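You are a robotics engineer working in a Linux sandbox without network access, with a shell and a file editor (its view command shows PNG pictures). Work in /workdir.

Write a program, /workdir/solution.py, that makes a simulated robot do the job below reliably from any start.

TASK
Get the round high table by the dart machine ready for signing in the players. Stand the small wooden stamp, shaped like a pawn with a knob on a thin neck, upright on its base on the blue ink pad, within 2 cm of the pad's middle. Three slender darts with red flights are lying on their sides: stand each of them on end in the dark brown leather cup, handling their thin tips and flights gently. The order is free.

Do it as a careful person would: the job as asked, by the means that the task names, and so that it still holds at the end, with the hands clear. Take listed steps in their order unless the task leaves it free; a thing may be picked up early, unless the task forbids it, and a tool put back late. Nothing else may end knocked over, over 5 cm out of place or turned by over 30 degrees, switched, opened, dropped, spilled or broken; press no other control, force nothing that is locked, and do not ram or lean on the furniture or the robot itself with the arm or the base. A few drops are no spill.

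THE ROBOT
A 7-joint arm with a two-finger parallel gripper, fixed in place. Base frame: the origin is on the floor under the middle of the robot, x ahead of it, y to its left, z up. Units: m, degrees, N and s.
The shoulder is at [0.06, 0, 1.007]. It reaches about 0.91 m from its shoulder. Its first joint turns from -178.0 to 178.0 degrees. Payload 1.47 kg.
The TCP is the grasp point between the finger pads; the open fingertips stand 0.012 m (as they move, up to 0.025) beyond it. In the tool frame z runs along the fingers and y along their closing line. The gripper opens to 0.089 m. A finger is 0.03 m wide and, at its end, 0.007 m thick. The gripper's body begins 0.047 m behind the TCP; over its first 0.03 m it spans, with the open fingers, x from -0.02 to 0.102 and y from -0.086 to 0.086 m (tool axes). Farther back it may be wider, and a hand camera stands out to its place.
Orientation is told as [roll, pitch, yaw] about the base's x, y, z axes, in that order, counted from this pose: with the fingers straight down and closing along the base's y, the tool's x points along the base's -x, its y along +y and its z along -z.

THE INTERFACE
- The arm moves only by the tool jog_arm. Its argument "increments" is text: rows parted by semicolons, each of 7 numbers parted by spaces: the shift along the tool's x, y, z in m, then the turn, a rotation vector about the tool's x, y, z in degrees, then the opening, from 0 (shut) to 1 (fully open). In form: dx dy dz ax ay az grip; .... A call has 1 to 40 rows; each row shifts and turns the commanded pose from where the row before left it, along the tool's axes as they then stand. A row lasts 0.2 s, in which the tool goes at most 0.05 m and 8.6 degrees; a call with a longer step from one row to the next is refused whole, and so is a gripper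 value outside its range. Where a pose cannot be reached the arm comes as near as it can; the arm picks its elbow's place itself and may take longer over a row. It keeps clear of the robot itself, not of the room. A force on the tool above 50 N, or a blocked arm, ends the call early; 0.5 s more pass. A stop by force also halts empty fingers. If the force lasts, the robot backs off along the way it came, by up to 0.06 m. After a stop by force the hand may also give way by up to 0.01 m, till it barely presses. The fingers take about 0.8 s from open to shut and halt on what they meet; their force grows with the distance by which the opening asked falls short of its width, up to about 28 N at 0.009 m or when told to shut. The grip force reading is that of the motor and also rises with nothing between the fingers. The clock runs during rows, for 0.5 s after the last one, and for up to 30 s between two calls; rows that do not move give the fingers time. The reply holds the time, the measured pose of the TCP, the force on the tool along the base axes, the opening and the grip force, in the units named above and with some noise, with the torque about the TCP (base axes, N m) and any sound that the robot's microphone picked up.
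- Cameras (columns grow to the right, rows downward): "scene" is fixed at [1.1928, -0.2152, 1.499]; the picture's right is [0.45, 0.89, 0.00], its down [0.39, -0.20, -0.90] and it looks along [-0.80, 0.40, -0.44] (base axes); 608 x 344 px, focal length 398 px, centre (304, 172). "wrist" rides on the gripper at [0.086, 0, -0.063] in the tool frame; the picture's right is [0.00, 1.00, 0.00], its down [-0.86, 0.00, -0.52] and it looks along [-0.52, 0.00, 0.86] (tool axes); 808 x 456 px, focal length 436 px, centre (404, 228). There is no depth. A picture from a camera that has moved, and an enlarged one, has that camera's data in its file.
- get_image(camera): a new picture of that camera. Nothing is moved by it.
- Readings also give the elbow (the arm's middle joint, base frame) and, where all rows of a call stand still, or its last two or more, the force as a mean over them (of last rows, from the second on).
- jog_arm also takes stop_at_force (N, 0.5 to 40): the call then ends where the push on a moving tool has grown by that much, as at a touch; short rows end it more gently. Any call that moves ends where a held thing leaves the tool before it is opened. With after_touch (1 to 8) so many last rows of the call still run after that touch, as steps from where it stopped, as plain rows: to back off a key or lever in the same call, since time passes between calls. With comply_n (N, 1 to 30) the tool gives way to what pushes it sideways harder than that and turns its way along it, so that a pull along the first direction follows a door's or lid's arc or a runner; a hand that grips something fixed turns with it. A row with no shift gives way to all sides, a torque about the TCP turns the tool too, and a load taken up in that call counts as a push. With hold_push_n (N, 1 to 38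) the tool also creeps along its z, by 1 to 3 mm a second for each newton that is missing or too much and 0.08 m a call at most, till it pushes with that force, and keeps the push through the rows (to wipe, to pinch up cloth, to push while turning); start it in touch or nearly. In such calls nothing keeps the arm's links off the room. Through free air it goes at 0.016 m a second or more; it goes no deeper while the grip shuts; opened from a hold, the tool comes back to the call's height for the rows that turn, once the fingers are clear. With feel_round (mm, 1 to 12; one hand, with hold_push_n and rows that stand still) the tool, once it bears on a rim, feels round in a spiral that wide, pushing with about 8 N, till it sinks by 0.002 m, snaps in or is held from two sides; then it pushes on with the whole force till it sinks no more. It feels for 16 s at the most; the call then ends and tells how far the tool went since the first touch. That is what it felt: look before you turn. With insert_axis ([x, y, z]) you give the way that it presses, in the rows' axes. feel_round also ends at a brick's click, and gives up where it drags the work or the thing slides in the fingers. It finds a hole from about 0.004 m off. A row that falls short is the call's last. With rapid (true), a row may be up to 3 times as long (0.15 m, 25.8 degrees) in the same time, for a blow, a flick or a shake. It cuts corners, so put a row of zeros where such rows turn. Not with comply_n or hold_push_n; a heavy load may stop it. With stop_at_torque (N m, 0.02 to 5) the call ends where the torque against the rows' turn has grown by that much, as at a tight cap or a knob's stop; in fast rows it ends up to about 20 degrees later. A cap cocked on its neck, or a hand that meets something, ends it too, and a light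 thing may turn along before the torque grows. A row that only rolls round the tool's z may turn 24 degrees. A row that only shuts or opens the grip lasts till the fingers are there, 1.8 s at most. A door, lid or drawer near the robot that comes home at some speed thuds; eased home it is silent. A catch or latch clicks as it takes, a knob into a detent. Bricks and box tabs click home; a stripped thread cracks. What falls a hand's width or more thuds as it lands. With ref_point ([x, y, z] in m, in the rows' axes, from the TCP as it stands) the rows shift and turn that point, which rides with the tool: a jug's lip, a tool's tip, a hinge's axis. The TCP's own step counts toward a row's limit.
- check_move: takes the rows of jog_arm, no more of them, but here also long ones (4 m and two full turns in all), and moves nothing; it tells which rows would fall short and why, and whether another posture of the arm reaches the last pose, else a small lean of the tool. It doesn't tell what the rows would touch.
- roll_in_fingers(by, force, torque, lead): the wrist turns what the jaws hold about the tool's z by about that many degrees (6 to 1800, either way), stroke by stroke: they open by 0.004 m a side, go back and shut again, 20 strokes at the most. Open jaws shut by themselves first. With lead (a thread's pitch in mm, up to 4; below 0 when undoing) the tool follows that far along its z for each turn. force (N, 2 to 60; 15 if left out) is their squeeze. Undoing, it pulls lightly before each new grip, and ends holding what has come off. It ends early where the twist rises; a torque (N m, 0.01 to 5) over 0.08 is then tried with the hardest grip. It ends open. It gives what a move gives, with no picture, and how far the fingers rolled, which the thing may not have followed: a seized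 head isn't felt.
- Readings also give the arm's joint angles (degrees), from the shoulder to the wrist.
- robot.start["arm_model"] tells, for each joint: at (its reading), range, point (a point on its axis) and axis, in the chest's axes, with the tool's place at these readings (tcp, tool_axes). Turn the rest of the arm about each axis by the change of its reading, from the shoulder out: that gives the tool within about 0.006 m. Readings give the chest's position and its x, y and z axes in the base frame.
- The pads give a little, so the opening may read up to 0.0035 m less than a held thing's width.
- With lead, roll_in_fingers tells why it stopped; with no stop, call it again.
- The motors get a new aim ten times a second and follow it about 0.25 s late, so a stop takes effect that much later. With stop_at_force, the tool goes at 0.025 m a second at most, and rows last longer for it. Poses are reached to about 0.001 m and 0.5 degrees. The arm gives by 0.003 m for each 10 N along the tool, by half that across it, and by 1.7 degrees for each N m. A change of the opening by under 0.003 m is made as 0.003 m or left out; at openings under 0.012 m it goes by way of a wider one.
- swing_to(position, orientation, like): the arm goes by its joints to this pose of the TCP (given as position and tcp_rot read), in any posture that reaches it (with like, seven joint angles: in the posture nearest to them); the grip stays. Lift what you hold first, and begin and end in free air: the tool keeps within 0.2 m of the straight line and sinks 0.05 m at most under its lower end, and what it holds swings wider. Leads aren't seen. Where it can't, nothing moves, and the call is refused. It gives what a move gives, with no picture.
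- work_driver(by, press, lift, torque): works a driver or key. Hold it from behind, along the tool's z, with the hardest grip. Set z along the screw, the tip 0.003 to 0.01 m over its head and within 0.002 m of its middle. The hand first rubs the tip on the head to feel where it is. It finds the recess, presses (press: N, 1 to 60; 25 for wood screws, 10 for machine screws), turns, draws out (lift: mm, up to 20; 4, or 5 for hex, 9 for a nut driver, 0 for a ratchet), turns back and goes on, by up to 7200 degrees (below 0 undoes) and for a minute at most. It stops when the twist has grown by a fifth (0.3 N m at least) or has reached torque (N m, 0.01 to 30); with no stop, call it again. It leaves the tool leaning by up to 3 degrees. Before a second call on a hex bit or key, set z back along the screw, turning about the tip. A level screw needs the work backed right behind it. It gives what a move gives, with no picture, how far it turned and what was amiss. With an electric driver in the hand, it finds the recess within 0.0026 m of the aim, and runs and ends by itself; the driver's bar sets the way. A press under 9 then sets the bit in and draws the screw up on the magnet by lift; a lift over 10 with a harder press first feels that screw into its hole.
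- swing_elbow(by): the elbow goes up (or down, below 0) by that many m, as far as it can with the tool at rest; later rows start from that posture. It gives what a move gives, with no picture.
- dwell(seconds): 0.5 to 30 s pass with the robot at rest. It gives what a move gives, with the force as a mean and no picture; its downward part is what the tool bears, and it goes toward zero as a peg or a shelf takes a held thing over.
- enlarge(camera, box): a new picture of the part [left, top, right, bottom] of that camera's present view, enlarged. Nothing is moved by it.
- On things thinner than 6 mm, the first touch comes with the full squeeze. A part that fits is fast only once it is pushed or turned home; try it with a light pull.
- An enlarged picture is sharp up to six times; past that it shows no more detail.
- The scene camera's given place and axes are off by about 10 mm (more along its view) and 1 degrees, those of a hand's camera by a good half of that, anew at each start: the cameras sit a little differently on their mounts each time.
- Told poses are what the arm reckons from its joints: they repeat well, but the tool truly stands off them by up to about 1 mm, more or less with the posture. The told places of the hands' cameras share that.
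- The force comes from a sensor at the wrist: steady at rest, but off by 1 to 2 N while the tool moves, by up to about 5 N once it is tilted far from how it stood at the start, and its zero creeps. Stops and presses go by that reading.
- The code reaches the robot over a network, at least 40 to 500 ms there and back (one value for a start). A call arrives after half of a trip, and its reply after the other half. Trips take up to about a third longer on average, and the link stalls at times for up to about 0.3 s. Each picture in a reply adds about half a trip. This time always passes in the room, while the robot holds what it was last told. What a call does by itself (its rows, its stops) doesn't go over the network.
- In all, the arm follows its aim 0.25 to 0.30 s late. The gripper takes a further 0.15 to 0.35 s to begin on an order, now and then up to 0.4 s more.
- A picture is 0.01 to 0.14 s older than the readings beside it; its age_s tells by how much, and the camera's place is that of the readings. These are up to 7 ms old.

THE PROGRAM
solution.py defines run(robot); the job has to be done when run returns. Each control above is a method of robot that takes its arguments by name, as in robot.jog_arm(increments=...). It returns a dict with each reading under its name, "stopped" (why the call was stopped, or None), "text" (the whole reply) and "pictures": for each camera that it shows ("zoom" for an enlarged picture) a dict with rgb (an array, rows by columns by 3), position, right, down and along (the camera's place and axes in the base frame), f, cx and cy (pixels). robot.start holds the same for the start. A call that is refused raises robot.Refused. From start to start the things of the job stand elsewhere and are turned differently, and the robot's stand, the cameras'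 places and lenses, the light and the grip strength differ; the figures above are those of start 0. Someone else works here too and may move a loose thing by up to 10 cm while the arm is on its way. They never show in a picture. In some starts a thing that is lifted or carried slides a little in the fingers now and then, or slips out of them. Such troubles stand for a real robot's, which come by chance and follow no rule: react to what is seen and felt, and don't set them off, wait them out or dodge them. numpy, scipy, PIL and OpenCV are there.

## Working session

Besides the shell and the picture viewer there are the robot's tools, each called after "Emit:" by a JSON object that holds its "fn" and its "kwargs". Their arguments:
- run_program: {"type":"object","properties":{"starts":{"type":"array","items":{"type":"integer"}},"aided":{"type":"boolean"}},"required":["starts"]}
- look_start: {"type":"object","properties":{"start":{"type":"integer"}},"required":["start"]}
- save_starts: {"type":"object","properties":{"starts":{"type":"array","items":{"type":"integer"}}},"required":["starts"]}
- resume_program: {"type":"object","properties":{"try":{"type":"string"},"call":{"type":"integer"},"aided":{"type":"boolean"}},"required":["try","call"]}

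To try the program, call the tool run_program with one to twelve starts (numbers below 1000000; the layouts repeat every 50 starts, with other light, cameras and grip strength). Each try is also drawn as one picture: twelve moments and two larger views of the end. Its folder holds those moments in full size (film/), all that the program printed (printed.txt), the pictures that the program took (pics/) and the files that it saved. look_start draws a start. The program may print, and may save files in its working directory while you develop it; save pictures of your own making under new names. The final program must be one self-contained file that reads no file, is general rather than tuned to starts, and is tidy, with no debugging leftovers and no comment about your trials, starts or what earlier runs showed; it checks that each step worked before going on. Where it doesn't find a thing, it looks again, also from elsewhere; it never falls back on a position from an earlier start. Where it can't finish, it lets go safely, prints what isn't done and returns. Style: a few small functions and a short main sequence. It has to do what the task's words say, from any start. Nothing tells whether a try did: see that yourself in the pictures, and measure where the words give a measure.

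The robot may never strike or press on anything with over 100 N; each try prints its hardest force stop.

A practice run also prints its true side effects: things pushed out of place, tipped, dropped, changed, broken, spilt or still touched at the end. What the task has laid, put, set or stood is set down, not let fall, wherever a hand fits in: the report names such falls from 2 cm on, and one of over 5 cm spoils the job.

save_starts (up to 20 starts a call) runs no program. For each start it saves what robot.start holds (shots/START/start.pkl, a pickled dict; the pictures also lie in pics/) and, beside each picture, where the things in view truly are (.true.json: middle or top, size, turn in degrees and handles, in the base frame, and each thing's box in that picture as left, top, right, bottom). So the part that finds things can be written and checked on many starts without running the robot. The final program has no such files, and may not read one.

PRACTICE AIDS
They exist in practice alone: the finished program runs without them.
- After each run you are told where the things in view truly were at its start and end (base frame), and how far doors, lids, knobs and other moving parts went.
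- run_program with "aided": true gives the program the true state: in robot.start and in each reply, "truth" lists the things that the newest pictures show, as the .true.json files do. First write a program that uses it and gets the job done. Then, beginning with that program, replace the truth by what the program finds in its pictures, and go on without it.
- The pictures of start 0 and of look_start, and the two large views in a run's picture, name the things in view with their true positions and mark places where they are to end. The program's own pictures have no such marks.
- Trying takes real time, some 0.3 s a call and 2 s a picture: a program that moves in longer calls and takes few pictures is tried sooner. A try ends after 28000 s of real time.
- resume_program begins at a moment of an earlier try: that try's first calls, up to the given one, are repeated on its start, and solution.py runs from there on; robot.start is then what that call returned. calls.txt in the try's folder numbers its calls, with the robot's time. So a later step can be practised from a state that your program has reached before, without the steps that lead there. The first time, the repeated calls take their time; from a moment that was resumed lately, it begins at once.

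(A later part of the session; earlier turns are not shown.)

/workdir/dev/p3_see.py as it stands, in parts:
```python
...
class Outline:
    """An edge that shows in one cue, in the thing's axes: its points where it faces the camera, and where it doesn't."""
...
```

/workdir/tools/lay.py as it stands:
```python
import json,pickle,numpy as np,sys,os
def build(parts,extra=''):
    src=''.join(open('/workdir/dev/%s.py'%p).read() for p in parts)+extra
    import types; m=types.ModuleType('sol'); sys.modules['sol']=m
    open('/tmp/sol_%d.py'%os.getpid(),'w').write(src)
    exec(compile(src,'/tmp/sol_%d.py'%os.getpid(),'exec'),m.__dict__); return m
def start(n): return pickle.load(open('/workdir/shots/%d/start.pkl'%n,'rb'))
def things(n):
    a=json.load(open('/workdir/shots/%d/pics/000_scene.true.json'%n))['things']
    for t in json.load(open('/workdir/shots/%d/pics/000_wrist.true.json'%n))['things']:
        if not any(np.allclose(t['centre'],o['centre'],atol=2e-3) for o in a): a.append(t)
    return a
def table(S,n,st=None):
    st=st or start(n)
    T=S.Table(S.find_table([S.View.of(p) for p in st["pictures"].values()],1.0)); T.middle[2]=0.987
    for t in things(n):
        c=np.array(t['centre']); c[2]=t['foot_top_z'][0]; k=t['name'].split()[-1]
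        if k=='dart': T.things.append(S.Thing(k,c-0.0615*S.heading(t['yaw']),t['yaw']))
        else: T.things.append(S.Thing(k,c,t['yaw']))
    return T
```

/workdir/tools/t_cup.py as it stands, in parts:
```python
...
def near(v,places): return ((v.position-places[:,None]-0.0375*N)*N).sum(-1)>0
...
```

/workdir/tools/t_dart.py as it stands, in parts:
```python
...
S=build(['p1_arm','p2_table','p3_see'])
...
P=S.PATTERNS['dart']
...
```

```bash
cd /workdir && cat dev/p3_see.py
```

```text
# ---------------------------------------------------------------- pictures

RED, YELLOW, BLUE, DARK, NOT_WOOD = range(5)


def colour_cues(rgb):
    """For each pixel, how much it looks like a flight, like brass or pale wood, ink, the cup, and unlike the table."""
    red, green, blue = cv2.split(cv2.GaussianBlur(np.array(rgb, np.float32), (0, 0), 0.7))
    wood = (red > 1.25 * green) & (green > 1.25 * blue) & (red < 2.5 * green) & (red > 30)
    level = 90.0
    if wood.sum() > 3000:
        level, green = np.median(red[wood]), green * np.median((red + blue)[wood] / (2 * green[wood]))
    bright, off_wood = np.max([red, green, blue], axis=0), red + blue - 2 * green
    around = cv2.morphologyEx(green, cv2.MORPH_OPEN, np.ones((41, 41)))
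    shine = (green - around) / (np.maximum(around, 0.6 * level) + 10) - 0.7
    cues = [np.minimum(red - green, off_wood) / (np.maximum(bright, level) + 10) / 0.6,
            np.maximum(np.minimum(green - blue, BETA * blue - off_wood) / (np.maximum(bright, 0.6 * level) + 10) / 0.3, shine),
            (blue - np.maximum(red, green)) / (np.maximum(bright, 0.6 * level) + 10) / 0.5,
            np.log(level / (bright + 3)) / 2.2,
            (0.27 - np.log((red + 6) / (np.maximum(green, blue) + 6))) / 0.24]
    cues = [cue.clip(0, 1).astype(np.float32) for cue in cues]
    cues[DARK][ndimage.binary_dilation(cues[RED] > 0.5, iterations=3)] = np.nan  # flights cover the cup's rim
    return cues


BETA = 0.0


@dataclass
class View:
    """A picture with its camera: the columns of `axes` are right, down and along. Hidden pixels are nan."""
    cues: list
    position: np.ndarray
    axes: np.ndarray
    focal: float
    middle: np.ndarray

    @classmethod
    def of(cls, picture):
        axes = Rotation.from_matrix(np.column_stack([picture[k] for k in ("right", "down", "along")])).as_matrix()
        return cls(colour_cues(picture["rgb"]), np.array(picture["position"], float), axes,
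                   picture["f"], np.array([picture["cx"], picture["cy"]]) - 0.5)

    def remounted(self, mount):
        """The view as it truly is, if the camera is shifted by mount[:3] and turned by mount[3:6] on its mount."""
        axes = self.axes @ Rotation.from_rotvec(mount[3:6]).as_matrix()
        return replace(self, position=self.position + self.axes @ mount[:3], axes=axes)

    def pixels(self, points):
        local = (points - self.position) @ self.axes
        return (self.middle + self.focal * local[..., :2] / local[..., 2:].clip(1e-4)).clip(-9999, 9999)

    def on_level(self, pixels, height):
        rays = np.insert((pixels - self.middle) / self.focal, 2, 1, -1) @ self.axes.T
        return self.position + rays * (np.asarray(height)[..., None] - self.position[2]) / rays[..., 2:]

    def steepness(self, points):
        return unit(self.position - points)[..., 2]

    def sample(self, cue, points):
        where = self.pixels(points).astype(np.float32).reshape(len(points), -1, 2)
        return cv2.remap(self.cues[cue], where, None, cv2.INTER_LINEAR, borderValue=np.nan).reshape(points.shape[:-1])

    def without(self, parts, margin):
        """The view with the hull of each set of points hidden."""
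        mask = np.zeros(self.cues[0].shape, np.uint8)
        for points, thickness in product(parts, (cv2.FILLED, 2 * margin)):
            cv2.drawContours(mask, [cv2.convexHull(self.pixels(points).astype(np.int32))], 0, 1, thickness)
        return replace(self, cues=[np.where(mask, np.float32("nan"), cue) for cue in self.cues])


def level_grid(middle, half, pitch):
    steps = np.arange(-round(half / pitch), round(half / pitch) + 1) * pitch
    return middle + np.stack([*np.meshgrid(steps, steps), np.zeros((len(steps),) * 2)], -1)


def find_table(views, height):
    """Middle of the disc of wood within the arm's reach."""
    grid = level_grid(height * UP, 1.2, 0.008)
    radius = level_distance(level_grid(np.zeros(3), TABLE_RADIUS + 0.06, 0.008), 0)
    disc = np.select([radius < TABLE_RADIUS, radius < TABLE_RADIUS + 0.06], [1.0, -1.0])
    wood = sum(np.nan_to_num(1 - 2 * view.sample(NOT_WOOD, grid)) for view in views)
    score = cv2.filter2D(wood, -1, disc, borderType=cv2.BORDER_CONSTANT) * (level_distance(grid, 0) < 0.95)
    return grid[np.unravel_index(score.argmax(), score.shape)]


@dataclass
class Outline:
    """An edge that shows in one cue, in the thing's axes: its points where it faces the camera, and where it doesn't."""
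    cue: int
    near: np.ndarray
    far: np.ndarray
    normals: np.ndarray

    @classmethod
    def box(cls, cue, rear, front, half, low, high):
        corners = np.array([(rear, -half, 0), (front, -half, 0), (front, half, 0), (rear, half, 0)])
        sides = [np.linspace(a, b, int(np.linalg.norm(b - a) / 0.005) + 3)[1:-1] for a, b in zip(corners, np.roll(corners, -1, 0))]
        normals = heading(np.repeat([-90.0, 0, 90, 180], list(map(len, sides))))
        return cls(cue, np.vstack(sides) + low * UP, np.vstack(sides) + high * UP, normals)

    @classmethod
    def ring(cls, cue, inner, outer, height):
        normals = heading(np.arange(0.0, 360, 8))
        return cls(cue, inner * normals + height * UP, outer * normals + height * UP, normals)

    def steps(self, view, places, yaws, width=0.003):
        """For many poses, at each point of the edge: by how much the cue is stronger inside than outside."""
        spin = turn(UP, yaws).transpose(0, 2, 1)
        near, far, normals = places[:, None] + self.near @ spin, places[:, None] + self.far @ spin, self.normals @ spin
        points = np.where(((view.position - far) * normals).sum(-1, keepdims=True) > 0, near, far)
        offsets = np.linspace(-width, width, 4)
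        return view.sample(self.cue, points[:, :, None] + normals[:, :, None] * offsets[:, None]) @ -np.sign(offsets) / 2

    def inside(self):
        centre = self.far.mean(0)
        return np.vstack([centre + share * (self.far - centre) for share in (0.3, 0.6, 0.8)])


@dataclass
class Pattern:
    """How a thing looks. Each outline must be so much in sight and so clear: edge contrast times strength inside."""
    kind: str
    outlines: list
    yaws: np.ndarray
    in_sight: float
    clear: float

    @property
    def centre(self):
        return self.outlines[0].far.mean(0)

    def blobs(self, view, middle):
        """Places over the table where the first cue is strongest over about its outline's area."""
        grid = level_grid(middle + self.centre[2] * UP, TABLE_RADIUS + 0.02, 0.003)
        width = np.ptp(self.outlines[0].far[:, 1])
        strength = cv2.GaussianBlur(np.nan_to_num(view.sample(self.outlines[0].cue, grid)), (0, 0), width / 0.009)
        peaks = (strength == ndimage.maximum_filter(strength, int(width / 0.003))) & (strength > 0.15)
        peaks &= (level_distance(grid, middle) < TABLE_RADIUS + 0.02 - width / 1.6) & (view.steepness(grid) > 0.55)
        return grid[peaks][np.argsort(-strength[peaks])[:6]]

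    def fit(self, view, blob):
        """The pose near a blob that suits the picture best, and how well."""
        span = np.ptp(self.outlines[0].far[:, 0]) / 3
        shifts = np.linspace(-span, span, 2 * int(span / 0.0045) + 1)
        poses = np.array(list(product(shifts, shifts, self.yaws)))
        for size in (1, 1, 1, 0.5, 0.5, 0.25, 0.25, 0.12, 0.06):
            places = blob + poses * [1, 1, 0] - turn(UP, poses[:, 2]) @ self.centre
            steps = [outline.steps(view, places, poses[:, 2], 0.003 if size > 0.5 else 0.0016) for outline in self.outlines]
            scores = sum(np.nan_to_num(each).mean(1) for each in steps)
            thing = Thing(self.kind, places[scores.argmax()], poses[scores.argmax(), 2])
            poses = poses[scores.argmax()] + size * np.array(list(product((0, -0.002, 0.002), (0, -0.002, 0.002), (0, -2, 2))))
        thing.doubt = np.linalg.norm(view.position - blob) / (view.steepness(blob) ** 2 * self.share(view, thing) + 1e-3)
        return scores.max(), thing

    def share(self, view, thing):
        return min(np.isfinite(view.sample(RED, thing.spots(outline.far))).mean() for outline in self.outlines[:2])

    def suits(self, view, thing):
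        for outline in self.outlines[:2]:
            steps, inside = outline.steps(view, thing.place[None], np.array([thing.yaw])), view.sample(outline.cue, thing.spots(outline.inside()))
            steps, inside = steps[np.isfinite(steps)], inside[np.isfinite(inside)]
            if min(len(steps), len(inside)) < 8 or np.median(steps) * inside.mean() < self.clear:
                return False
        return self.share(view, thing) >= self.in_sight

    def seek(self, view, table):
        """What the view shows of this pattern, the best match first. A thing over the pad is sought on top of it."""
        found = []
        for blob in self.blobs(view, table.middle):
            score, thing = self.fit(view, blob)
            raised = view.on_level(view.pixels(thing.mark), blob[2] + PAD_HEIGHT)
            if self.kind in ("stamp", "dart") and table.on_pad(raised):
                score, thing = self.fit(view, raised)
            if thing.doubt < 1.1 and self.suits(view, thing):
                found.append((score, thing))
        return [thing for _, thing in sorted(found, key=lambda pair: -pair[0])]


FLIGHT = Outline.box(RED, SHAFT_END, DART_END, FLIGHT_HALF, DART_AXIS, DART_AXIS)
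BARREL = Outline.box(YELLOW, 0, BARREL_END, 0.0045, DART_AXIS, DART_AXIS)
SHAFT = Outline.box(NOT_WOOD, BARREL_END, SHAFT_END, 0.0018, DART_AXIS, DART_AXIS)
POINT = Outline.box(NOT_WOOD, -0.018, 0, 0.0012, DART_AXIS, DART_AXIS)
INK = Outline.box(BLUE, -0.045, 0.045, 0.030, PAD_HEIGHT, PAD_HEIGHT)
RIM = [Outline.ring(DARK, CUP_INSIDE, far_side, CUP_HEIGHT) for far_side in (CUP_RADIUS - 0.0005, CUP_INSIDE)]
PATTERNS = {pattern.kind: pattern for pattern in [
    Pattern("cup", RIM, np.zeros(1), 0.75, 0.09),
    Pattern("pad", [INK], np.arange(0.0, 180, 9), 0.5, 0.08),
    Pattern("dart", [FLIGHT, BARREL, SHAFT, POINT], np.arange(0.0, 360, 4), 0.6, 0.05),
    Pattern("stamp", [Outline.box(YELLOW, -0.031, 0.031, 0.016, 0, 0.022)], np.arange(0.0, 180, 10), 0.75, 0.09),
    Pattern("token", [Outline.ring(YELLOW, 0.013, 0.013, 0.002)], np.zeros(1), 0.95, 0.55)]}


def sightings(view, table):
    """What a view shows; it is noted on the table as well."""
    found = []
    for kind in ("cup", "pad", "dart", "dart", "stamp", "token"):  # twice, for darts whose flights touch
        things = PATTERNS[kind].seek(view, table)[:DARTS if kind == "dart" else 1]
        found += things
        for thing in things:
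            table.note(thing)
            if kind in ("dart", "stamp"):  # what is explained must not pass for something else of that colour
                view = view.without([thing.spots(np.vstack([each.near, each.far])) for each in PATTERNS[kind].outlines], 2)
    return found
```

```bash
cd /workdir && cat dev/p4_eye.py dev/p5_job.py
```

```text
# ---------------------------------------------------------------- looking

MOUNT_SPREAD = np.array([0.004, 0.004, 0.008, 0.009, 0.009, 0.009])  # m and radians


def inward(arm, position):
    return unit((arm.model.shoulder - position) * [1, 1, 0])


def adjusted(views, marks, seen, mount, height):
    """The mount and the table's height with which each mark falls on the pixels where it was seen."""
    def misfit(x):
        cameras, places = [view.remounted(x[:6]) for view in views], np.insert(x[7:].reshape(-1, 2), 2, x[6], 1)
        pixels = [cameras[view].pixels(places[mark] + (marks[mark][2] - height) * UP) - pixel for view, mark, pixel in seen]
        return np.concatenate([*np.multiply(pixels, 2), x[:6] / MOUNT_SPREAD, [(x[6] - HIGH_TABLE) / 0.05]])

    guess = np.concatenate([mount, [height], *(mark[:2] for mark in marks)])
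    x = least_squares(misfit, guess, loss="cauchy", f_scale=2.5, x_scale=0.001).x
    return x[:6], x[6]


class Eye:
    """Looks with the hand's camera."""

    def __init__(self, arm):
        self.arm, self.mount = arm, np.zeros(6)

    def aim(self, table, target, distance, azimuth=0, slant=CAMERA_SLANT):
        """Brings the camera above a target, leaning outward no more than it must; tells whether it could."""
        out = bearing(-inward(self.arm, target))
        rot = turn(heading(out - 90), np.arange(0.0, 56, 5)) @ slanted(out + azimuth, slant)
        along = rot @ turn(heading(-90), CAMERA_SLANT) @ UP
        q, spare = self.arm.model.rate([(target - distance * along - rot @ CAMERA_AT, rot, FULL_OPENING)], table.posts())
        if spare.max() > 0.02:
            self.arm.travel(q[(spare > 0.02).argmax()], table.posts())
        return spare.max() > 0.02

    def shoot(self):
        """A view as the camera's told place gives it, and the fingers that stand in it."""
        arm = self.arm
        fingers = np.split(finger_points(arm.reading["opening"]), 2)
        fingers = [arm.position + np.vstack([finger, finger - 0.02 * UP]) @ arm.rot.T for finger in fingers]
        return View.of(arm.robot.get_image(camera="wrist")["pictures"]["wrist"]), fingers

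    def clear(self, view, fingers):
        return view.remounted(self.mount).without(fingers, 12)

    def view(self):
        return self.clear(*self.shoot())

    def confirm(self, table, thing):
        """Measures a thing anew; tells whether it is in its place, as far as the camera can see."""
        view, pattern = self.view(), PATTERNS[thing.kind]
        again = pattern.fit(view, thing.mark)[1]
        if again.matches(thing) and pattern.suits(view, again):
            table.note(again)
            return True
        return pattern.share(view, thing) < pattern.in_sight + 0.1

    def find_again(self, table, thing):
        """Looks from above for the pad or the cup, when it has been moved."""
        for distance in (0.40, 0.26):
            found = self.aim(table, thing.mark, distance) and PATTERNS[thing.kind].seek(self.view(), table)
            if not found:
                raise Trouble(f"the {thing.kind} is no longer where it was")
            vars(thing).update(vars(found[0]))

    def overviews(self, table):
        return [(table.middle + shift * inward(self.arm, table.middle), 0.44) for shift in (0.13, -0.13)]

    def calibrate(self, table):
        """Finds how the camera sits on its mount, and the table's height, from the same things seen from several sides."""
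        shots = [self.shoot() for vantage in self.overviews(table) if self.aim(table, *vantage)]
        for shot in shots:
            sightings(self.clear(*shot), table)
        target = np.mean([thing.at(0.05) for thing in table.things if thing.kind != "cup"] or [table.middle], 0)
        sides = [(target, 0.30, 90, 15), (target, 0.30, 0, 50), (target, 0.30, -90, 15)]
        shots += [self.shoot() for vantage in sides if self.aim(table, *vantage)]
        for _ in range(3):
            views = [self.clear(*shot) for shot in shots]
            table.middle, table.things, marks, seen = find_table(views, table.middle[2]), [], [], []
            for index, view in enumerate(views):
                for thing in sightings(view, table):
                    if thing.kind != "stamp" and PATTERNS[thing.kind].share(view, thing) > 0.9:
                        gaps = [np.linalg.norm(thing.mark - other) for other in marks] + [0.025]
                        seen.append((index, np.argmin(gaps), view.pixels(thing.mark)))
                        marks += [thing.mark] * int(np.argmin(gaps) == len(marks))
            if len(seen) < len(marks) + 3:
                raise Trouble("too little was seen to set the camera by")
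            self.mount, table.middle[2] = adjusted([view for view, _ in shots], marks, seen, self.mount, table.middle[2])

    def inspect(self, table, fresh, thing):
        """Puts what is seen from close above in the place of a first sighting; returns it if it bears that out."""
        if not self.aim(table, thing.mark, 0.25):
            return thing
        fresh.things.remove(thing)
        sightings(view := self.view(), fresh)
        again = fresh.one(thing.kind)
        if again and again.kind == "cup":
            grid = level_grid(again.mark + 0.005 * UP, 0.056, 0.002)
            red = ndimage.binary_opening(view.sample(RED, grid) > 0.6) & (level_distance(grid, again.place) < 0.056)
            table.flights = grid[red] - again.place
        return again if again and level_distance(again.place, thing.place) < 0.04 else None

    def survey(self, table):
        """Looks the table over afresh, and from nearer and other sides for as long as something is missing."""
        fresh, sure = Table(table.middle, in_cup=table.in_cup), [None]
        for vantage in self.overviews(table):
            if self.aim(table, *vantage):
                sightings(self.view(), fresh)
        spots = [old.mark for old in table.things if old.kind != "token" and not any(map(old.matches, fresh.things))]
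        spots += list(table.middle + 0.17 * heading(np.arange(0.0, 360, 60)))
        for slant, spot in product((CAMERA_SLANT, 55), spots):
            for kind in ("stamp", "cup") * 2:
                if fresh.one(kind) not in sure:
                    sure.append(self.inspect(table, fresh, fresh.one(kind)))
            if fresh.all_found():
                break
            if self.aim(table, spot, 0.30, 0, slant):
                sightings(self.view(), fresh)
        table.things, table.in_cup = fresh.things, min(table.in_cup, DARTS - len(fresh.darts))


# ---------------------------------------------------------------- taking a thing

SPARE = 0.004  # room that every planned pose keeps


def lowest_finger_point(rot):
    return (rot[..., 2, :] @ finger_points(NARROW).T).min(-1)


def approach(arm, position, rot, wide, narrow):
    """Stages on the way to a grip: high and near, both with a free view of the thing, just above it, and there."""
    near = position + 0.04 * UP - 0.08 * rot[..., 2] * [1, 1, 0]
    high = near + 0.11 * UP + 0.05 * inward(arm, position)
    return [(high, rot, wide), (near, rot, wide), (position + 0.012 * UP, rot, narrow), (position, rot, narrow)]


def cheapest(cost, spare):
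    """Index of the cheapest way that has room, wider room counting for it; None if there is none."""
    cost = np.where(spare > SPARE, cost - 400 * spare.clip(0, 0.02), np.inf)
    return cost.argmin() if np.isfinite(cost.min()) else None


def close_in(arm, eye, table, thing, pose, wide, narrow):
    """Comes down to just above a grip, measuring the thing twice on the way. `pose` gives the grip for the thing."""
    high = approach(arm, *pose(), wide, narrow)[0]
    arm.travel(arm.model.solve(high[0][None], high[1][None])[0][0], table.posts())
    arm.jaws(wide)
    for stage in (1, 2):
        if not eye.confirm(table, thing):
            raise Trouble(f"the {thing.kind} is no longer where it was")
        stages = approach(arm, *(part[None] for part in pose()), wide, narrow)[stage:]
        if arm.model.rate(stages, table.posts(thing))[1][0] < -0.002:
            raise Trouble("something is in the hand's way")
        arm.move(stages[0][0][0], stages[0][1][0], stages[0][2])


def lift(arm, table, thing, points):
    """Lifts a gripped thing, which is covered by these points, and notes where it came from."""
    position, rot = arm.aim
    table.things.remove(thing)
    arm.load, arm.taken = (points - position) @ rot, (arm.posture, position, rot)
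    arm.move(position + 0.025 * UP + 0.01 * inward(arm, position), step=0.008)


def put_back(arm, table):
    """Sets the held thing down where it was taken."""
    q, position, rot = arm.taken
    arm.travel(arm.model.refine(q[None], position[None] + 0.025 * UP, rot[None])[0][0], table.posts())
    arm.feel(position - 0.01 * UP, rot)
    arm.let_go(arm.reading["opening"] + 0.014)


# ---------------------------------------------------------------- the stamp

ROUND_KNOB = 0.06  # opening


def knob_pose(table, stamp, rot):
    """Poses with the knob between the fingers, which stay above the table."""
    short = np.maximum(0, table.middle[2] + 0.003 - stamp.knob[2] - lowest_finger_point(rot))
    return stamp.knob - np.asarray(short / -rot[..., 2, 2])[..., None] * rot[..., 2], rot


def pad_ways(arm, table, stamp, position, rot):
    """For a stamp taken in this pose: the ways to stand it on the pad, their postures with the pad in view, the cheapest."""
    askew = np.arange(0, 360, 15.0)
    motion = turn(UP, table.pad.yaw + askew) @ stamp.axes.T
    goal, rot = table.pad.place + PAD_HEIGHT * UP + motion @ (position - stamp.place), motion @ rot
    spots = goal, goal - 0.05 * rot[..., 2], goal + 0.02 * UP, goal + 0.025 * UP - 0.04 * rot[..., 0] * [1, 1, 0]
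    load = (stamp.spots(box_points(*STAMP_BASE)) - position) @ (motion[0].T @ rot[0])
    q, spare = arm.model.rate([(spot, rot, ROUND_KNOB) for spot in spots], table.posts(stamp, table.pad), load)
    return goal, q, cheapest(0.3 * np.abs(wrapped(askew, 180)) + 8 * np.abs(q - arm.posture).sum(1), spare)


def knob_grip(arm, table):
    """Tool axes in which the knob can be taken and the stamp then stood on the pad."""
    stamp = table.stamp
    azimuth, slant = np.array(list(product(np.arange(0.0, 360, 15), (0.0, 15, 30, 45, 55)))).T
    rot = slanted(azimuth, slant)
    q, spare = arm.model.rate(approach(arm, *knob_pose(table, stamp, rot), FULL_OPENING, ROUND_KNOB), table.posts(stamp))
    spare[np.abs(rot[:, :, 1] @ stamp.axes[:, 2]) > 0.5] = -1  # a finger would meet the neck
    cost = 0.3 * np.abs(slant - 15) + 4 * np.abs(q[:, 6]) + 40 * (rot[:, :, 2] @ stamp.axes[:, 2] > -0.6)
    while (best := cheapest(cost, spare)) is not None:
        if pad_ways(arm, table, stamp, *knob_pose(table, stamp, rot[best]))[2] is not None:
            return rot[best]
        spare[best] = -1
    return None


def take_stamp(arm, eye, table, stamp, rot):
    close_in(arm, eye, table, stamp, lambda: knob_pose(table, stamp, rot), FULL_OPENING, ROUND_KNOB)
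    arm.feel(*knob_pose(table, stamp, rot))
    if not 0.02 < arm.jaws(0.0) < 0.034:
        arm.jaws(ROUND_KNOB)
        raise Trouble("the fingers missed the stamp's knob")
    lift(arm, table, stamp, stamp.spots(box_points(*STAMP_BASE)))


def set_stamp_on_pad(arm, eye, table, stamp):
    pad = table.pad
    for _ in range(3):
        place, (goal, q, best) = pad.place, pad_ways(arm, table, stamp, *arm.taken[1:])
        if best is None:
            raise Trouble("the pad is out of reach")
        arm.travel(q[best], table.posts())
        if eye.confirm(table, pad):
            break
        eye.find_again(table, pad)
    else:
        raise Trouble("the pad does not stay in one place")
    arm.move(goal[best] + pad.place - place + 0.015 * UP, step=0.012)
    if not arm.feel(arm.aim[0] - 0.033 * UP, force=2.5):
        raise Trouble("the stamp met no pad")
    arm.let_go(ROUND_KNOB)
    table.things.append(Thing("stamp", pad.place + PAD_HEIGHT * UP, pad.yaw))
    arm.draw_back(0.05)


def move_stamp(arm, eye, table):
    """Stands the stamp on the pad, if that is to do and can be done; tells whether it was."""
    stamp = table.stamp
    if None in (stamp, table.pad) or table.stamp_stands() or (rot := knob_grip(arm, table)) is None:
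        return False
    take_stamp(arm, eye, table, stamp, rot)
    set_stamp_on_pad(arm, eye, table, stamp)
    return True


# ---------------------------------------------------------------- the darts

ON_SHAFT, ON_BARREL = 0.074, 0.030  # where the fingers' low corner meets a dart
LOW_CORNER = np.array([-FINGER_HALF, 0.0, FINGER_END])
LEAN = 12.0  # of a dart that is let go in the cup, away from the hand


def dart_pose(place, yaw, along, facing, slant):
    """Poses with the fingers on the table, astride a dart. They face its flight (0) or its tip (180), or nearly so."""
    rot = slanted(yaw + facing, slant)
    return place + np.asarray(along)[..., None] * heading(yaw) - rot @ LOW_CORNER, rot


def astride(facing):
    """Opening that takes in a dart which lies this much askew."""
    return NARROW + 0.035 * np.abs(np.tan(np.radians(facing)))


def choose_dart_grip(arm, table, dart, alongs, skews, ends, slants):
    """The grip (place along the dart, facing, slant) with the least skew that has room; None if none has."""
    for skew in skews:
        along, facing, slant = np.array(list(product(alongs, {end + way * skew for end in ends for way in (1, -1)}, slants)), float).T
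        stages = approach(arm, *dart_pose(dart.place, dart.yaw, along, facing, slant), max(LOOKING, astride(skew)), astride(skew))
        q, spare = arm.model.rate(stages, table.posts(dart))
        best = cheapest(1000 * np.abs(along - alongs[0]) + 0.2 * np.abs(slant - slants[0]) + 4 * np.abs(q[:, 6]), spare)
        if best is not None:
            return along[best], facing[best], slant[best]
    return None


def cup_grip(arm, table, dart):
    """A grip on the shaft with the fingers slanted toward the tip: only so do they fit into the cup's mouth."""
    return choose_dart_grip(arm, table, dart, [ON_SHAFT], [0], [180], [50, 45])


def any_grip(arm, table, dart):
    """A grip on the barrel. Fingers that come askew turn the dart as they shut."""
    return choose_dart_grip(arm, table, dart, [ON_BARREL, 0.012, 0.062], [0, 10, 20, 30, 45], [0, 180], [20, 8, 30, 40, 50, 60])


def take_dart(arm, eye, table, dart, grip):
    """Returns the grip as it is once the fingers have squared the dart."""
    along, facing, slant = grip
    close_in(arm, eye, table, dart, lambda: dart_pose(dart.place, dart.yaw, *grip), max(LOOKING, astride(facing)), astride(facing))
    touched = arm.feel(arm.aim[0] - 0.024 * UP)
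    if touched and arm.opening > NARROW + 0.001:  # the fingertips go forward as they shut
        arm.move(arm.aim[0] + 0.005 * UP)
        arm.jaws(NARROW)
        touched = arm.feel(arm.aim[0] - 0.010 * UP)
    if not touched:
        raise Trouble("the fingers met no table")
    if not 0.002 < arm.jaws(0.0) < 0.012:
        arm.jaws(NARROW)
        raise Trouble("the fingers missed the dart")
    skew = wrapped(facing, 180)
    axis = dart.at(along) + np.outer(np.linspace(0, DART_END, 9) - along, heading(dart.yaw + skew))
    axis[:, 2] = arm.position[2] + lowest_finger_point(arm.rot) + DART_AXIS
    lift(arm, table, dart, axis)
    return along, facing - skew, slant


def free_spot(arm, table, grip):
    """Where to lay a held dart so that it is easily taken for the cup: the posture above that spot, and the dart there."""
    middles = level_grid(table.middle, TABLE_RADIUS, 0.03).reshape(-1, 3)
    middles, yaws = np.repeat(middles, 18, 0), np.tile(np.arange(0, 360, 20.0), len(middles))
    places = middles - 0.05 * heading(yaws)
    outline = places[:, None] + np.linspace(TIP, DART_END, 9)[:, None] * heading(yaws)[:, None]
    posts = table.posts()
    free = (level_distance(outline, table.middle).max(1) < TABLE_RADIUS - 0.04) & (gap_to(posts[1:], outline) > 0.03)
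    cost = level_distance(middles, arm.position) + 0.002 * np.abs(wrapped(yaws - bearing(inward(arm, middles))))
    order = np.flatnonzero(free)[cost[free].argsort()]
    for next_grip in ((ON_SHAFT, 180, 50), (ON_BARREL, 0, 8)):  # the second takes one more laying
        for some in np.array_split(order, len(order) // 100 + 1):
            position, rot = dart_pose(places[some], yaws[some], *grip)
            q, spare = arm.model.rate([(position, rot, NARROW), (position + 0.025 * UP, rot, NARROW)], posts)
            for nudge in (-0.015, 0.015):
                if (spare > 0.012).any():
                    again = dart_pose(places[some] + nudge * inward(arm, places[some]), yaws[some], *next_grip)
                    spare = np.minimum(spare, arm.model.rate(approach(arm, *again, LOOKING, NARROW), posts)[1])
            if (good := spare > 0.012).any():
                return q[good.argmax()], Thing("dart", places[some][good.argmax()], yaws[some][good.argmax()])
    raise Trouble("there is no free spot to lay the dart on")


def lay_dart_anew(arm, table, grip):
    q, laid = free_spot(arm, table, grip)
    arm.travel(q, table.posts())
    arm.feel(arm.aim[0] - 0.035 * UP)
    arm.let_go(NARROW)
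    table.things.append(laid)
    arm.move(arm.aim[0] + 0.025 * UP)


def cup_stages(table, load, azimuth):
    """Stages that bring a held dart into the cup from each azimuth, how far ahead it ends and how high off the floor."""
    ahead, front, axis = heading(azimuth), load[0], unit(load[-1] - load[0])
    forward, aside = ahead @ table.flights.T, np.abs(heading(azimuth + 90) @ table.flights.T)
    in_lane = (aside < FLIGHT_HALF + 0.003) | (forward < -0.020)
    reach = np.minimum(0.021, np.where(in_lane, forward, 1).min(1, initial=1) - 0.007)
    foot = reach - (CUP_HEIGHT - CUP_FLOOR) * np.tan(np.radians(LEAN))
    upright = np.degrees(np.arctan2(-axis[0], -axis[2]))

    def pose(along, height, lean):
        rot = slanted(azimuth + 180, lean - upright)
        return table.cup.place + np.multiply(along, ahead.T).T + np.multiply.outer(height, UP) - rot @ front, rot

    position, rot = pose(foot, CUP_FLOOR, LEAN)
    near_rim = table.cup.place + CUP_HEIGHT * UP - (CUP_INSIDE - 0.0025) * ahead
    overlap = FINGER_HALF + 0.002 - np.einsum("ni,ni->n", near_rim - position, rot[:, :, 0])
    gap = np.maximum(0.001, overlap / -rot[:, 2, 0])
    poses = [pose(-0.04, CUP_HEIGHT + 0.055, LEAN), pose(foot - 0.002, CUP_HEIGHT + 0.025, LEAN),
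             pose(foot - 0.002, CUP_FLOOR + gap + 0.045, LEAN - 6), pose(foot, CUP_FLOOR + gap, LEAN)]
    return [(*p, NARROW) for p in poses], reach, gap


def choose_cup_side(arm, table):
    """The azimuth from which a held dart gets deepest into the cup, past the flights that stand there."""
    azimuth = np.arange(0.0, 360, 6)
    stages, reach, gap = cup_stages(table, arm.load, azimuth)
    q, spare = arm.model.rate(stages, table.posts(table.cup))
    usable = spare > 2 * SPARE
    cost = 4000 * gap - 2000 * reach + np.abs(q - arm.posture).sum(1)
    if len(table.flights) == 0:  # the first two lean 84 degrees apart, if they can, and the last goes between them
        cost += 30 * ~np.any([np.roll(usable, way * 7) & np.roll(usable, way * 14) for way in (1, -1)], axis=0)
    elif table.darts:
        apart = wrapped(azimuth - bearing(table.flights.mean(0)))
        between = np.round((azimuth - apart / 2) / 6).astype(int) % len(azimuth)
        cost += 0.5 * np.abs(np.abs(apart) - 84) + 15 * ~usable[between]
    best = cheapest(cost, np.where(gap < 0.03, spare, -1))
    if best is None:
        raise Trouble("the hand cannot get a dart into the cup")
    return azimuth[best:best + 1]


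def leave_cup(arm):
    """Lets the dart lean onto the wall and opens the fingers only as far as there is room for them."""
    arm.let_go(0.012)
    position, rot = arm.aim
    arm.move(position - 0.03 * rot[:, 2], step=0.008)
    arm.move(position - 0.05 * rot[:, 2] + 0.005 * UP, opening=0.04, step=0.005)
    arm.glide(position - 0.10 * rot[:, 2] + 0.03 * UP, opening=FULL_OPENING)


def stand_dart_in_cup(arm, eye, table):
    def stage(index):
        position, rot, _ = cup_stages(table, arm.load, azimuth)[0][index]
        return position[0], rot[0]

    for _ in range(3):
        azimuth = choose_cup_side(arm, table)
        arm.travel(arm.model.solve(*(part[None] for part in stage(0)))[0][0], table.posts())
        if eye.confirm(table, table.cup):
            arm.move(*stage(1))
            if eye.confirm(table, table.cup):
                break
        eye.find_again(table, table.cup)
    else:
        raise Trouble("the cup does not stay in one place")
    if arm.feel(*stage(2), force=4.0, step=0.005):
        arm.move(*stage(1))
        raise Trouble("the dart met something at the cup's mouth")
    table.in_cup += 1
    table.flights = np.vstack([table.flights, 0.03 * heading(azimuth)])
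    try:
        arm.feel(*stage(3), force=1.5)
    finally:
        leave_cup(arm)


def move_a_dart(arm, eye, table, darts):
    """Puts one of these darts in the cup, or else lays one so that it can be taken for the cup; tells whether it could."""
    darts = sorted(darts, key=lambda dart: level_distance(dart.place, arm.model.shoulder))
    for choose, dart in product((cup_grip, any_grip), darts):
        if table.cup and (grip := choose(arm, table, dart)):
            grip = take_dart(arm, eye, table, dart, grip)
            stand_dart_in_cup(arm, eye, table) if choose is cup_grip else lay_dart_anew(arm, table, grip)
            return True
    return False


# ---------------------------------------------------------------- the job

MOST_STEPS = 30


def next_step(arm, eye, table):
    """First the darts that the stamp on the pad or darts in the cup would shut in, then the stamp, then the other darts."""
    goals = [thing.place for thing in (table.pad, table.cup) if thing]
    close = [dart for dart in table.darts if any(level_distance(goal, dart.at(ON_BARREL)) < 0.11 for goal in goals)]
    return move_a_dart(arm, eye, table, close) or move_stamp(arm, eye, table) or move_a_dart(arm, eye, table, table.darts)


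def get_clear(arm, table):
    """Ends a step that went wrong with nothing in the hand, and the hand clear of the table."""
    with suppress(Trouble):
        if arm.load is not None:
            put_back(arm, table)
    with suppress(Trouble):
        arm.glide(arm.aim[0] + 0.05 * UP + 0.02 * inward(arm, arm.position))


def left_to_do(table):
    return (["the stamp does not stand on the pad"] * (not table.stamp_stands())
            + [f"{DARTS - table.in_cup} of the darts not seen to go into the cup"] * (table.in_cup < DARTS))


def run(robot):
    arm = Arm(robot)
    eye, table = Eye(arm), Table(find_table(map(View.of, robot.start["pictures"].values()), HIGH_TABLE))
    idle = 0
    for _ in range(MOST_STEPS):
        try:
            if not eye.mount.any():
                eye.calibrate(table)
            eye.survey(table)
            if not left_to_do(table):
                break
            idle = 0 if next_step(arm, eye, table) else idle + 1
            if idle == 2:
                break
        except (Trouble, robot.Refused) as trouble:
            print(f"Starting the step anew: {trouble}.")
            get_clear(arm, table)
    print("Not done: " + "; ".join(left_to_do(table)) if left_to_do(table) else "Done.")
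```

```bash
cd /workdir && cat build.sh; cat dev/debug.py; for f in ed cases t_reg t_dart show zoomd before; do echo "=== $f"; cat tools/$f.py; done; cat /tmp/variants.py; ls; ls runs 2>/dev/null | tail -70
```

```text
#!/bin/sh
cd /workdir; cat dev/p1_arm.py dev/p2_table.py dev/p3_see.py dev/p4_eye.py dev/p5_job.py $( [ "$1" = debug ] && echo dev/debug.py ) > solution.py; python3 -m py_compile solution.py && wc -l solution.py


# ================================================================ debugging harness
import pickle, builtins, time
_log=open('log.txt','w',buffering=1); _L=[]; _S={}
def log(*a): builtins.print(*a,file=_log)
def print(*a): log('PRINT',*a); builtins.print(*a)
def _truth(tr):
    out=[]
    for t in tr or []:
        c=np.array(t['centre']); c[2]=t['foot_top_z'][0]; k=t['name'].split()[-1]
        if k=='dart': c=c-0.0615*heading(t['yaw'])
        out.append((Thing(k,c,t['yaw']),t))
    return out
class Spy:
    def __init__(s,r): s._r=r; s.start=r.start; s.Refused=r.Refused; s.n=0
    def __getattr__(s,n):
        def f(**kw):
            s.n+=1
            try: l=getattr(s._r,n)(**kw)
            except s.Refused as e: log('      REFUSED',n,str(e)[:150]); raise
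            if n=='get_image':
                _S['truth']=l.get('truth'); arm=_S['arm']
                _L.append(dict(tag='look',call=s.n,reading={k:v for k,v in l.items() if k not in('pictures','text')},arm={k:v for k,v in arm.reading.items() if k not in('pictures','text')},load=arm.load,mount=_S['eye'].mount,middle=_S.get('middle')))
                pickle.dump(_L,open('log.pkl','wb')); log('   pic',len(_L)-1,'call',s.n)
            if n in('jog_arm','swing_to'):
                s.line=f"{s.n} {n[:3]} t{l['time']} {l['position']} F{l['force']} o{l['opening']} q{np.round(l['joint angles']).astype(int).tolist()} {(l['stopped'] or '')[:60]}"
                s.line+=''.join(' '+x[:60] for x in l['text'].split('\n') if 'sound' in x or 'heard' in x or 'short' in x)
            return l
        return f
def _wrap(owner,name,before=None,after=None):
    g=globals(); old=g[name] if owner is None else getattr(owner,name)
    def f(*a,**k):
        if before: before(*a,**k)
        r=old(*a,**k)
        if after: after(r,*a,**k)
        return r
    g.__setitem__(name,f) if owner is None else setattr(owner,name,f)
def _note(s,reading,position,rot):
    p=np.array(reading['position']); log('     ',s.robot.line,'err',np.round(1000*(p-position),1))
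_wrap(Arm,'note',_note)
_wrap(Arm,'__init__',lambda s,r:_S.__setitem__('arm',s)); _wrap(Eye,'__init__',lambda s,r:_S.__setitem__('eye',s))
def _seen(r,pat,view,table):
    _S['middle']=table.middle.copy()
    if _S.get('cal') or not r: return
    parts=[]
    for th in r:
        c=th.spots(pat.centre); ts=[t for t,_ in _truth(_S.get('truth')) if t.kind==th.kind]
        txt='%s[%.3f %.3f %.0f d%.2f]'%(th.kind,*th.place[:2],th.yaw,th.doubt)
        if ts:
            t=min(ts,key=lambda t:level_distance(t.spots(pat.centre),c)); e=level_distance(t.spots(pat.centre),c)*1000
            txt+='e%.1f'%e+('!!' if e>6 else '')
        parts.append(txt)
    log('    seen',' '.join(parts))
_wrap(Pattern,'seek',None,_seen)
def _conf(r,s,t,th):
    ts=[x for x,_ in _truth(_S.get('truth')) if x.kind==th.kind]
    log('    confirm',th.kind,r,th.place.round(3),round(th.yaw),'d%.2f'%th.doubt,'e%.1f'%(1000*min([level_distance(x.mark,th.mark) for x in ts]+[9])))
_wrap(Eye,'confirm',None,_conf)
_wrap(Eye,'find_again',lambda s,t,th:log('FIND AGAIN',th.kind))
def _cal(r,s,table): _S['cal']=False; log('CAL',(s.mount[:3]*1000).round(1),np.degrees(s.mount[3:]).round(2),table.middle.round(4))
_wrap(Eye,'calibrate',lambda *a:_S.__setitem__('cal',True),_cal)
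_wrap(Eye,'survey',lambda *a:log('SURVEY'),lambda r,s,t:log('TABLE',[x.kind for x in t.things],'in_cup',t.in_cup,'flights',len(t.flights),'stands',t.stamp_stands(),'cpu %.0f'%time.process_time()))
_wrap(None,'take_dart',lambda a,e,t,d,g:log('TAKE DART',d.place.round(3),round(d.yaw),np.round(g,3)))
_wrap(None,'take_stamp',lambda a,e,t,s,r:log('TAKE STAMP',s.place.round(3),s.tilt))
_wrap(None,'choose_cup_side',None,lambda r,a,t:log('CUP SIDE',r,[x.round(4) for x in cup_stages(t,a.load,r)[1:]]))
for _n in ('lay_dart_anew','set_stamp_on_pad','put_back','leave_cup'): _wrap(None,_n,lambda *a,_n=_n:log(_n.upper()))
_run=run
def run(robot):
    try: _run(Spy(robot))
    except Exception:
        import traceback; log(traceback.format_exc()); raise
=== ed
def sub(path,old,new):
    s=open(path).read(); assert s.count(old)==1,(path,old,s.count(old)); open(path,'w').write(s.replace(old,new))
def between(path,a,b,new):
    s=open(path).read(); i=s.index(a); j=s.index(b,i) if b else len(s); open(path,'w').write(s[:i]+new+s[j:])
A='dev/p1_arm.py'; T='dev/p2_table.py'; V='dev/p3_see.py'; Y='dev/p4_eye.py'; J='dev/p5_job.py'; D='dev/debug.py'
=== cases
import sys,time; sys.path.insert(0,'/workdir/tools')
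from data import *
import glob,pickle,warnings; warnings.simplefilter('ignore')
M=pickle.load(open('/workdir/tools/truemounts.pkl','rb'))
def views(S,runs=None,pre=None):
    for run in runs or sorted(glob.glob('runs/00[789]*')+glob.glob('runs/0[1-9]*')):
        if not os.path.exists(run+'/log.pkl'): continue
        L=entries(run)
        if not L or L[0]['reading'].get('truth') is None: continue
        mount=M[run][0] if run in M else L[-1]['mount']
        mid=middle(S,run)
        for n,e in enumerate(L):
            if 'pic' not in e or (pre and not pre(run,n,e)): continue
            p=pic(e['pic']); v=S.View.of(p).remounted(mount); pos,r=tool(S,e['arm'])
            fingers=[pos+np.vstack([h,h-[0,0,0.02]])@r.T for h in np.split(S.finger_points(e['arm']['opening']),2)]
            yield run,n,e,p,v.without(fingers,12),truth(S,e['reading']['truth']),mid
=== t_reg
from cases import *
from collections import defaultdict
from multiprocessing import Pool
S=build(['p1_arm','p2_table','p3_see'])
def one(run):
    out=[]
    for run,n,e,p,v,tr,mid in views(S,[run]):
        T=S.Table(mid,[S.replace(t,doubt=0.01) for k,t in tr if k=='pad'])
        if not T.things:
            L=entries(run); T.things=[S.replace(t,doubt=0.01) for x in L for k,t in truth(S,x['reading']['truth']) if k=='pad'][:1]
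        load=e['load'] is not None
        kinds=list(S.PATTERNS) if not load else ['pad'] if len(e['load'])>9 else ['cup']
        seen=S.sightings(v,T) if not load else S.PATTERNS[kinds[0]].seek(v,T)[:1]
        c=lambda t:t.spots(S.PATTERNS[t.kind].centre)
        name=run[6:].replace('_start','/')+':'+str(n)
        for s in seen:
            ts=[t for k,t in tr if k==s.kind]; err=min([1000*S.level_distance(c(t),c(s)) for t in ts]+[999])
            out.append(('seen',s.kind,name,err,s.doubt,e['pic']))
        for k,t in tr:
            if k not in kinds: continue
            P=S.PATTERNS[k]; sh=P.share(v,t); st=v.steepness(c(t)); d=np.linalg.norm(v.position-c(t))/(st*sh+1e-3)**2
            if sh>0.9 and d<0.9 and st>0.6 and not any(s.kind==k and S.level_distance(c(s),c(t))<0.012 for s in seen): out.append(('miss',k,name,0,d,e['pic']))
    return out
if __name__=='__main__':
    runs=sorted(r for a in (sys.argv[1:] or ['00[789]','0[1-9]']) for r in glob.glob('runs/'+a+'*'))
    R=sum(Pool(2).map(one,runs,1),[]); pickle.dump(R,open('/tmp/reg.pkl','wb'))
    for k in S.PATTERNS:
        E=np.array([r[3] for r in R if r[:2]==('seen',k)])
        print(k,len(E),np.percentile(E,[50,90,99]).round(1),'BAD',[(r[2],round(r[3]),round(r[4],2)) for r in R if r[:2]==('seen',k) and r[3]>6],'MISS',[(r[2],round(r[4],2)) for r in R if r[:2]==('miss',k)])
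=== t_dart
from cases import *
from multiprocessing import Pool
S=build(['p1_arm','p2_table','p3_see'])
from dataclasses import replace
P=S.PATTERNS['dart']
def pre(run,n,e): return e['load'] is None and any('dart' in t['name'] and t['centre'][2]<1.0 for t in e['reading']['truth'])
exec(open('/tmp/variants.py').read())
def one(run):
    out=[]; rng=np.random.default_rng(0)
    for run,n,e,p,v,tr,mid in views(S,[run],pre):
        if run.endswith('start53') and n%4: continue
        for k,t in tr:
            if k!='dart' or P.share(v,t)<0.62 or v.steepness(t.mark)<0.6: continue
            b=t.mark+np.r_[rng.uniform(-.005,.005,2),0]; row=[]
            for Q in VAR.values():
                f=Q.fit(v,b)[1]; row.append([1000*(f.at(s)-t.at(s))@S.heading(t.yaw+90) for s in (0.012,0.074)]+[1000*(f.mark-t.mark)@S.heading(t.yaw)])
            out.append((run[6:].replace('_start','/')+':'+str(n),np.linalg.norm(v.position-b),row))
    return out
if __name__=='__main__':
    runs=sorted(r for a in (sys.argv[1:] or ['00[789]','0[1-9]']) for r in glob.glob('runs/'+a+'*'))
    R=sum(Pool(2).map(one,runs,1),[]); pickle.dump(R,open('/tmp/dart.pkl','wb'))
    d=np.array([r[1] for r in R]); E=np.abs(np.array([r[2] for r in R]))
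    for i,k in enumerate(VAR):
        for nm,m in (('near',d<0.25),('far',d>=0.25)):
            print(k.ljust(8),nm.ljust(4),m.sum(),*[np.percentile(E[m,i,j],[50,90,97,99]).round(1) for j in range(3)],[(R[j][0],round(E[j,i,0])) for j in np.argsort(-E[:,i,0]*m)[:5]])
=== show
from cases import *
S=build(['p1_arm','p2_table','p3_see'])
ims=[]
def draw(im,v,t,col):
    for o in S.PATTERNS[t.kind].outlines:
        for q in v.pixels(t.spots(o.far)): cv2.circle(im,tuple(np.round(q).astype(int)),1,col,-1)
for a in sys.argv[1:]:
    r,n=a.split(':'); r='runs/0'+r.replace('/','_start')
    for run,n,e,p,v,tr,mid in views(S,[r],lambda _,k,e:k==int(n)):
        L=entries(run); T=S.Table(mid,[S.replace(t,doubt=0.01) for x in L for k,t in truth(S,x['reading']['truth']) if k=='pad'][:1])
        im=(255*(p['rgb'][:,:,::-1]/255.)**0.8).astype(np.uint8).copy()
        for s in S.sightings(v,T): draw(im,v,s,(0,255,0))
        ims.append(im)
montage(ims,'view/m.png',2 if len(ims)<7 else 3,1.0 if len(ims)<7 else 0.75,sys.argv[1:])
=== zoomd
from cases import *
S=build(['p1_arm','p2_table','p3_see'])
ims=[];labs=[]
for a in sys.argv[1:]:
    r,n=a.split(':'); r='runs/0'+r.replace('/','_start')
    for run,n,e,p,v,tr,mid in views(S,[r],lambda _,k,e:k==int(n)):
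        ds=[t for k,t in tr if k=='dart']; P=S.PATTERNS['dart']
        fits=[P.fit(v,t.mark)[1] for t in ds]; i=np.argmax([S.level_distance(f.place,t.place)*(P.share(v,t)>0.3) for f,t in zip(fits,ds)]); t,f=ds[i],fits[i]
        g=t.spots(np.stack([*np.meshgrid(np.arange(-.03,.13,.0003),np.arange(-.025,.025,.0003)),],-1)@np.eye(3)[:2]+0.005*S.UP)
        rgb=cv2.remap(p['rgb'],v.pixels(g).astype(np.float32),None,1)[:,:,::-1].copy()
        cue=np.dstack([np.nan_to_num(v.sample(1,g),nan=.3)*255,np.nan_to_num(v.sample(1,g),nan=0)*255,np.nan_to_num(np.maximum(v.sample(0,g),v.sample(1,g)))*255]).astype(np.uint8)
        for o in P.outlines:
            for q in (f.spots(o.far)-t.place)@t.axes: cv2.circle(cue,(int((q[0]+.03)/.0003),int((q[1]+.025)/.0003)),2,(0,255,0),-1)
        ims+=[np.vstack([rgb,cue])]; labs+=[a+' %.1f'%(1000*S.level_distance(f.place,t.place))]
montage(ims,'view/m.png',3,1.0,labs)
=== before
import sys,re; sys.path.insert(0,'/workdir/tools')
from logs import *
pat=sys.argv[1]
for run in sys.argv[2:]:
    lines=open(run+'/log.txt').read().split('\n'); L=entries(run)
    for i,l in enumerate(lines):
        if pat in l:
            j=max(k for k in range(i) if lines[k].startswith('TAKE')); print('==',run)
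            pics=[]
            for x in lines[j:i+1]:
                m=re.match(r'   pic (\d+)',x)
                if m: pics.append(int(m[1]))
                print(re.sub(r' q\[.*?\]','',x)[:150])
            for n in (pics[-1],pics[-1]+1,pics[-1]+2):
                if n<len(L): print('   truth',n,[(t['centre'],t['yaw'],t.get('tilt')) for t in L[n]['reading']['truth'] or [] if 'dart' in t['name'] and t['centre'][2]<1.04])
VAR={'fb':replace(P,outlines=P.outlines[:2]),'fbs':replace(P,outlines=P.outlines[:3]),'fbsp':P}
__pycache__
build.sh
dev
dev_009
pics
runs
shots
solution.py
start0
tools
view
003_start5
004_start3
005_start4
006_start0
006_start1
007_start0
007_start1
007_start10
007_start32
008_start11
008_start13
008_start14
008_start17
008_start2
008_start21
008_start26
008_start28
008_start31
008_start37
008_start6
008_start8
009_start14
009_start2
010_start50
010_start51
010_start53
010_start55
010_start57
010_start59
010_start60
010_start62
010_start65
010_start67
010_start81
010_start82
```

```bash
cd /workdir && cat tools/data.py; cat > /tmp/variants.py <<'E'
import numpy as np
from dataclasses import dataclass
def sides(o):
    m=np.abs(o.normals[:,1])>0.5
    return S.Outline(o.cue,o.near[m],o.far[m],o.normals[m])
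@dataclass
class Both(S.Outline):
    w: float=1.0
    def steps(self,view,places,yaws,width=0.003):
        s=S.Outline.steps(self,view,places,yaws,width)
        return (1-self.w)*s+self.w*np.where(np.isnan(s),np.nan,np.fmin(s,np.roll(s,s.shape[1]//2,1)))
both=lambda o,w=1.0: Both(o.cue,o.near,o.far,o.normals,w)
F,B,Sh,Pt=P.outlines
VAR={'cur':P,'sides':replace(P,outlines=[F,B,sides(Sh),sides(Pt)]),
 'bothB':replace(P,outlines=[F,both(B),sides(Sh),sides(Pt)]),
 'bothAll':replace(P,outlines=[F,both(B),both(sides(Sh)),both(sides(Pt))])}
E
cd tools && cd .. && time PYTHONPATH=tools python3 tools/t_dart.py
```

```text
import sys; sys.path.insert(0,'/workdir/tools')
from lay import *; from logs import *; from montage import montage; import cv2, cam
def pic(p): return cam.load(p)
def tool(S,a): return np.array(a['position']), S.Rotation.from_euler('xyz',a['tcp_rot'],degrees=True).as_matrix()@S.FINGERS_DOWN
def truth(S,tr):
    out=[]
    for t in tr:
        c=np.array(t['centre']); c[2]=t['foot_top_z'][0]; k=t['name'].split()[-1]
        if k=='dart':
            if t['foot_top_z'][1]>1.015: continue
            c=c-0.0615*S.heading(t['yaw']); c[2]=0.987
        out.append((k,S.Thing(k,c,t['yaw'])))
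    return out
def middle(S,run):
    return S.find_table([S.View.of(pic(run+'/pics/000_'+c)) for c in ('scene','wrist')],1.0)*[1,1,0]+[0,0,0.987]Traceback (most recent call last):
  File "/workdir/tools/t_dart.py", line 1, in <module>
    from cases import *
  File "/workdir/tools/cases.py", line 2, in <module>
    from data import *
  File "/workdir/tools/data.py", line 2, in <module>
    from lay import *; from logs import *; from montage import montage; import cv2, cam
                                           ^^^^^^^^^^^^^^^^^^^^^^^^^^^
  File "/workdir/tools/montage.py", line 1, in <module>
    import sys, cv2, numpy as np
ModuleNotFoundError: No module named 'cv2'

real	0m0.122s
user	0m0.162s
sys	0m0.011s
```

```bash
cd /workdir && echo $PYTHONPATH; time python3 tools/t_dart.py
```

```text
cur      near 100 [ 0.8  1.8  2.3 28.6] [0.6 1.4 2.  2.1] [ 0.9  4.5  8.5 13.1] [('07/10:20', 31), ('07/10:20', 29), ('10/55:18', 4), ('10/51:33', 2), ('10/51:18', 2)]
cur      far  860 [0.9 2.3 3.  5. ] [0.7 2.  2.7 3.3] [1.  2.9 4.8 7. ] [('07/10:19', 31), ('10/50:6', 11), ('10/50:58', 11), ('10/50:21', 11), ('10/50:13', 11)]
sides    near 100 [ 0.8  1.7  2.3 28.8] [0.5 1.4 2.  2.3] [ 0.9  4.5  9.3 13.1] [('07/10:20', 31), ('07/10:20', 29), ('10/55:18', 4), ('10/51:33', 2), ('10/81:38', 2)]
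sides    far  860 [0.9 2.2 2.9 4.8] [0.7 2.  2.7 3.5] [0.9 2.8 4.7 8. ] [('07/10:19', 31), ('10/50:6', 11), ('10/50:58', 11), ('10/50:21', 11), ('10/50:13', 11)]
bothB    near 100 [ 0.8  1.8  2.3 28.7] [0.6 1.3 2.1 2.7] [ 0.9  4.   7.9 13.1] [('07/10:20', 31), ('07/10:20', 29), ('10/55:18', 3), ('10/51:18', 2), ('10/81:38', 2)]
bothB    far  860 [1.  2.3 2.9 3.8] [0.7 1.9 2.7 3.3] [0.9 2.9 5.2 8.7] [('07/0:1', 93), ('10/50:58', 93), ('07/10:19', 31), ('07/0:19', 17), ('08/8:2', 5)]
bothAll  near 100 [ 0.9  2.   3.5 28.7] [0.5 1.4 2.4 2.6] [ 1.   3.5  6.9 13.1] [('07/10:20', 31), ('07/10:20', 29), ('10/81:52', 4), ('10/55:18', 3), ('10/67:17', 3)]
bothAll  far  860 [1.  2.3 3.  4.1] [0.7 2.  2.8 3.7] [1.  2.9 4.4 6.6] [('07/0:1', 93), ('10/50:58', 93), ('07/10:19', 31), ('07/0:19', 17), ('10/50:21', 11)]
real	2m42.134s
user	5m7.296s
sys	0m7.517s
```

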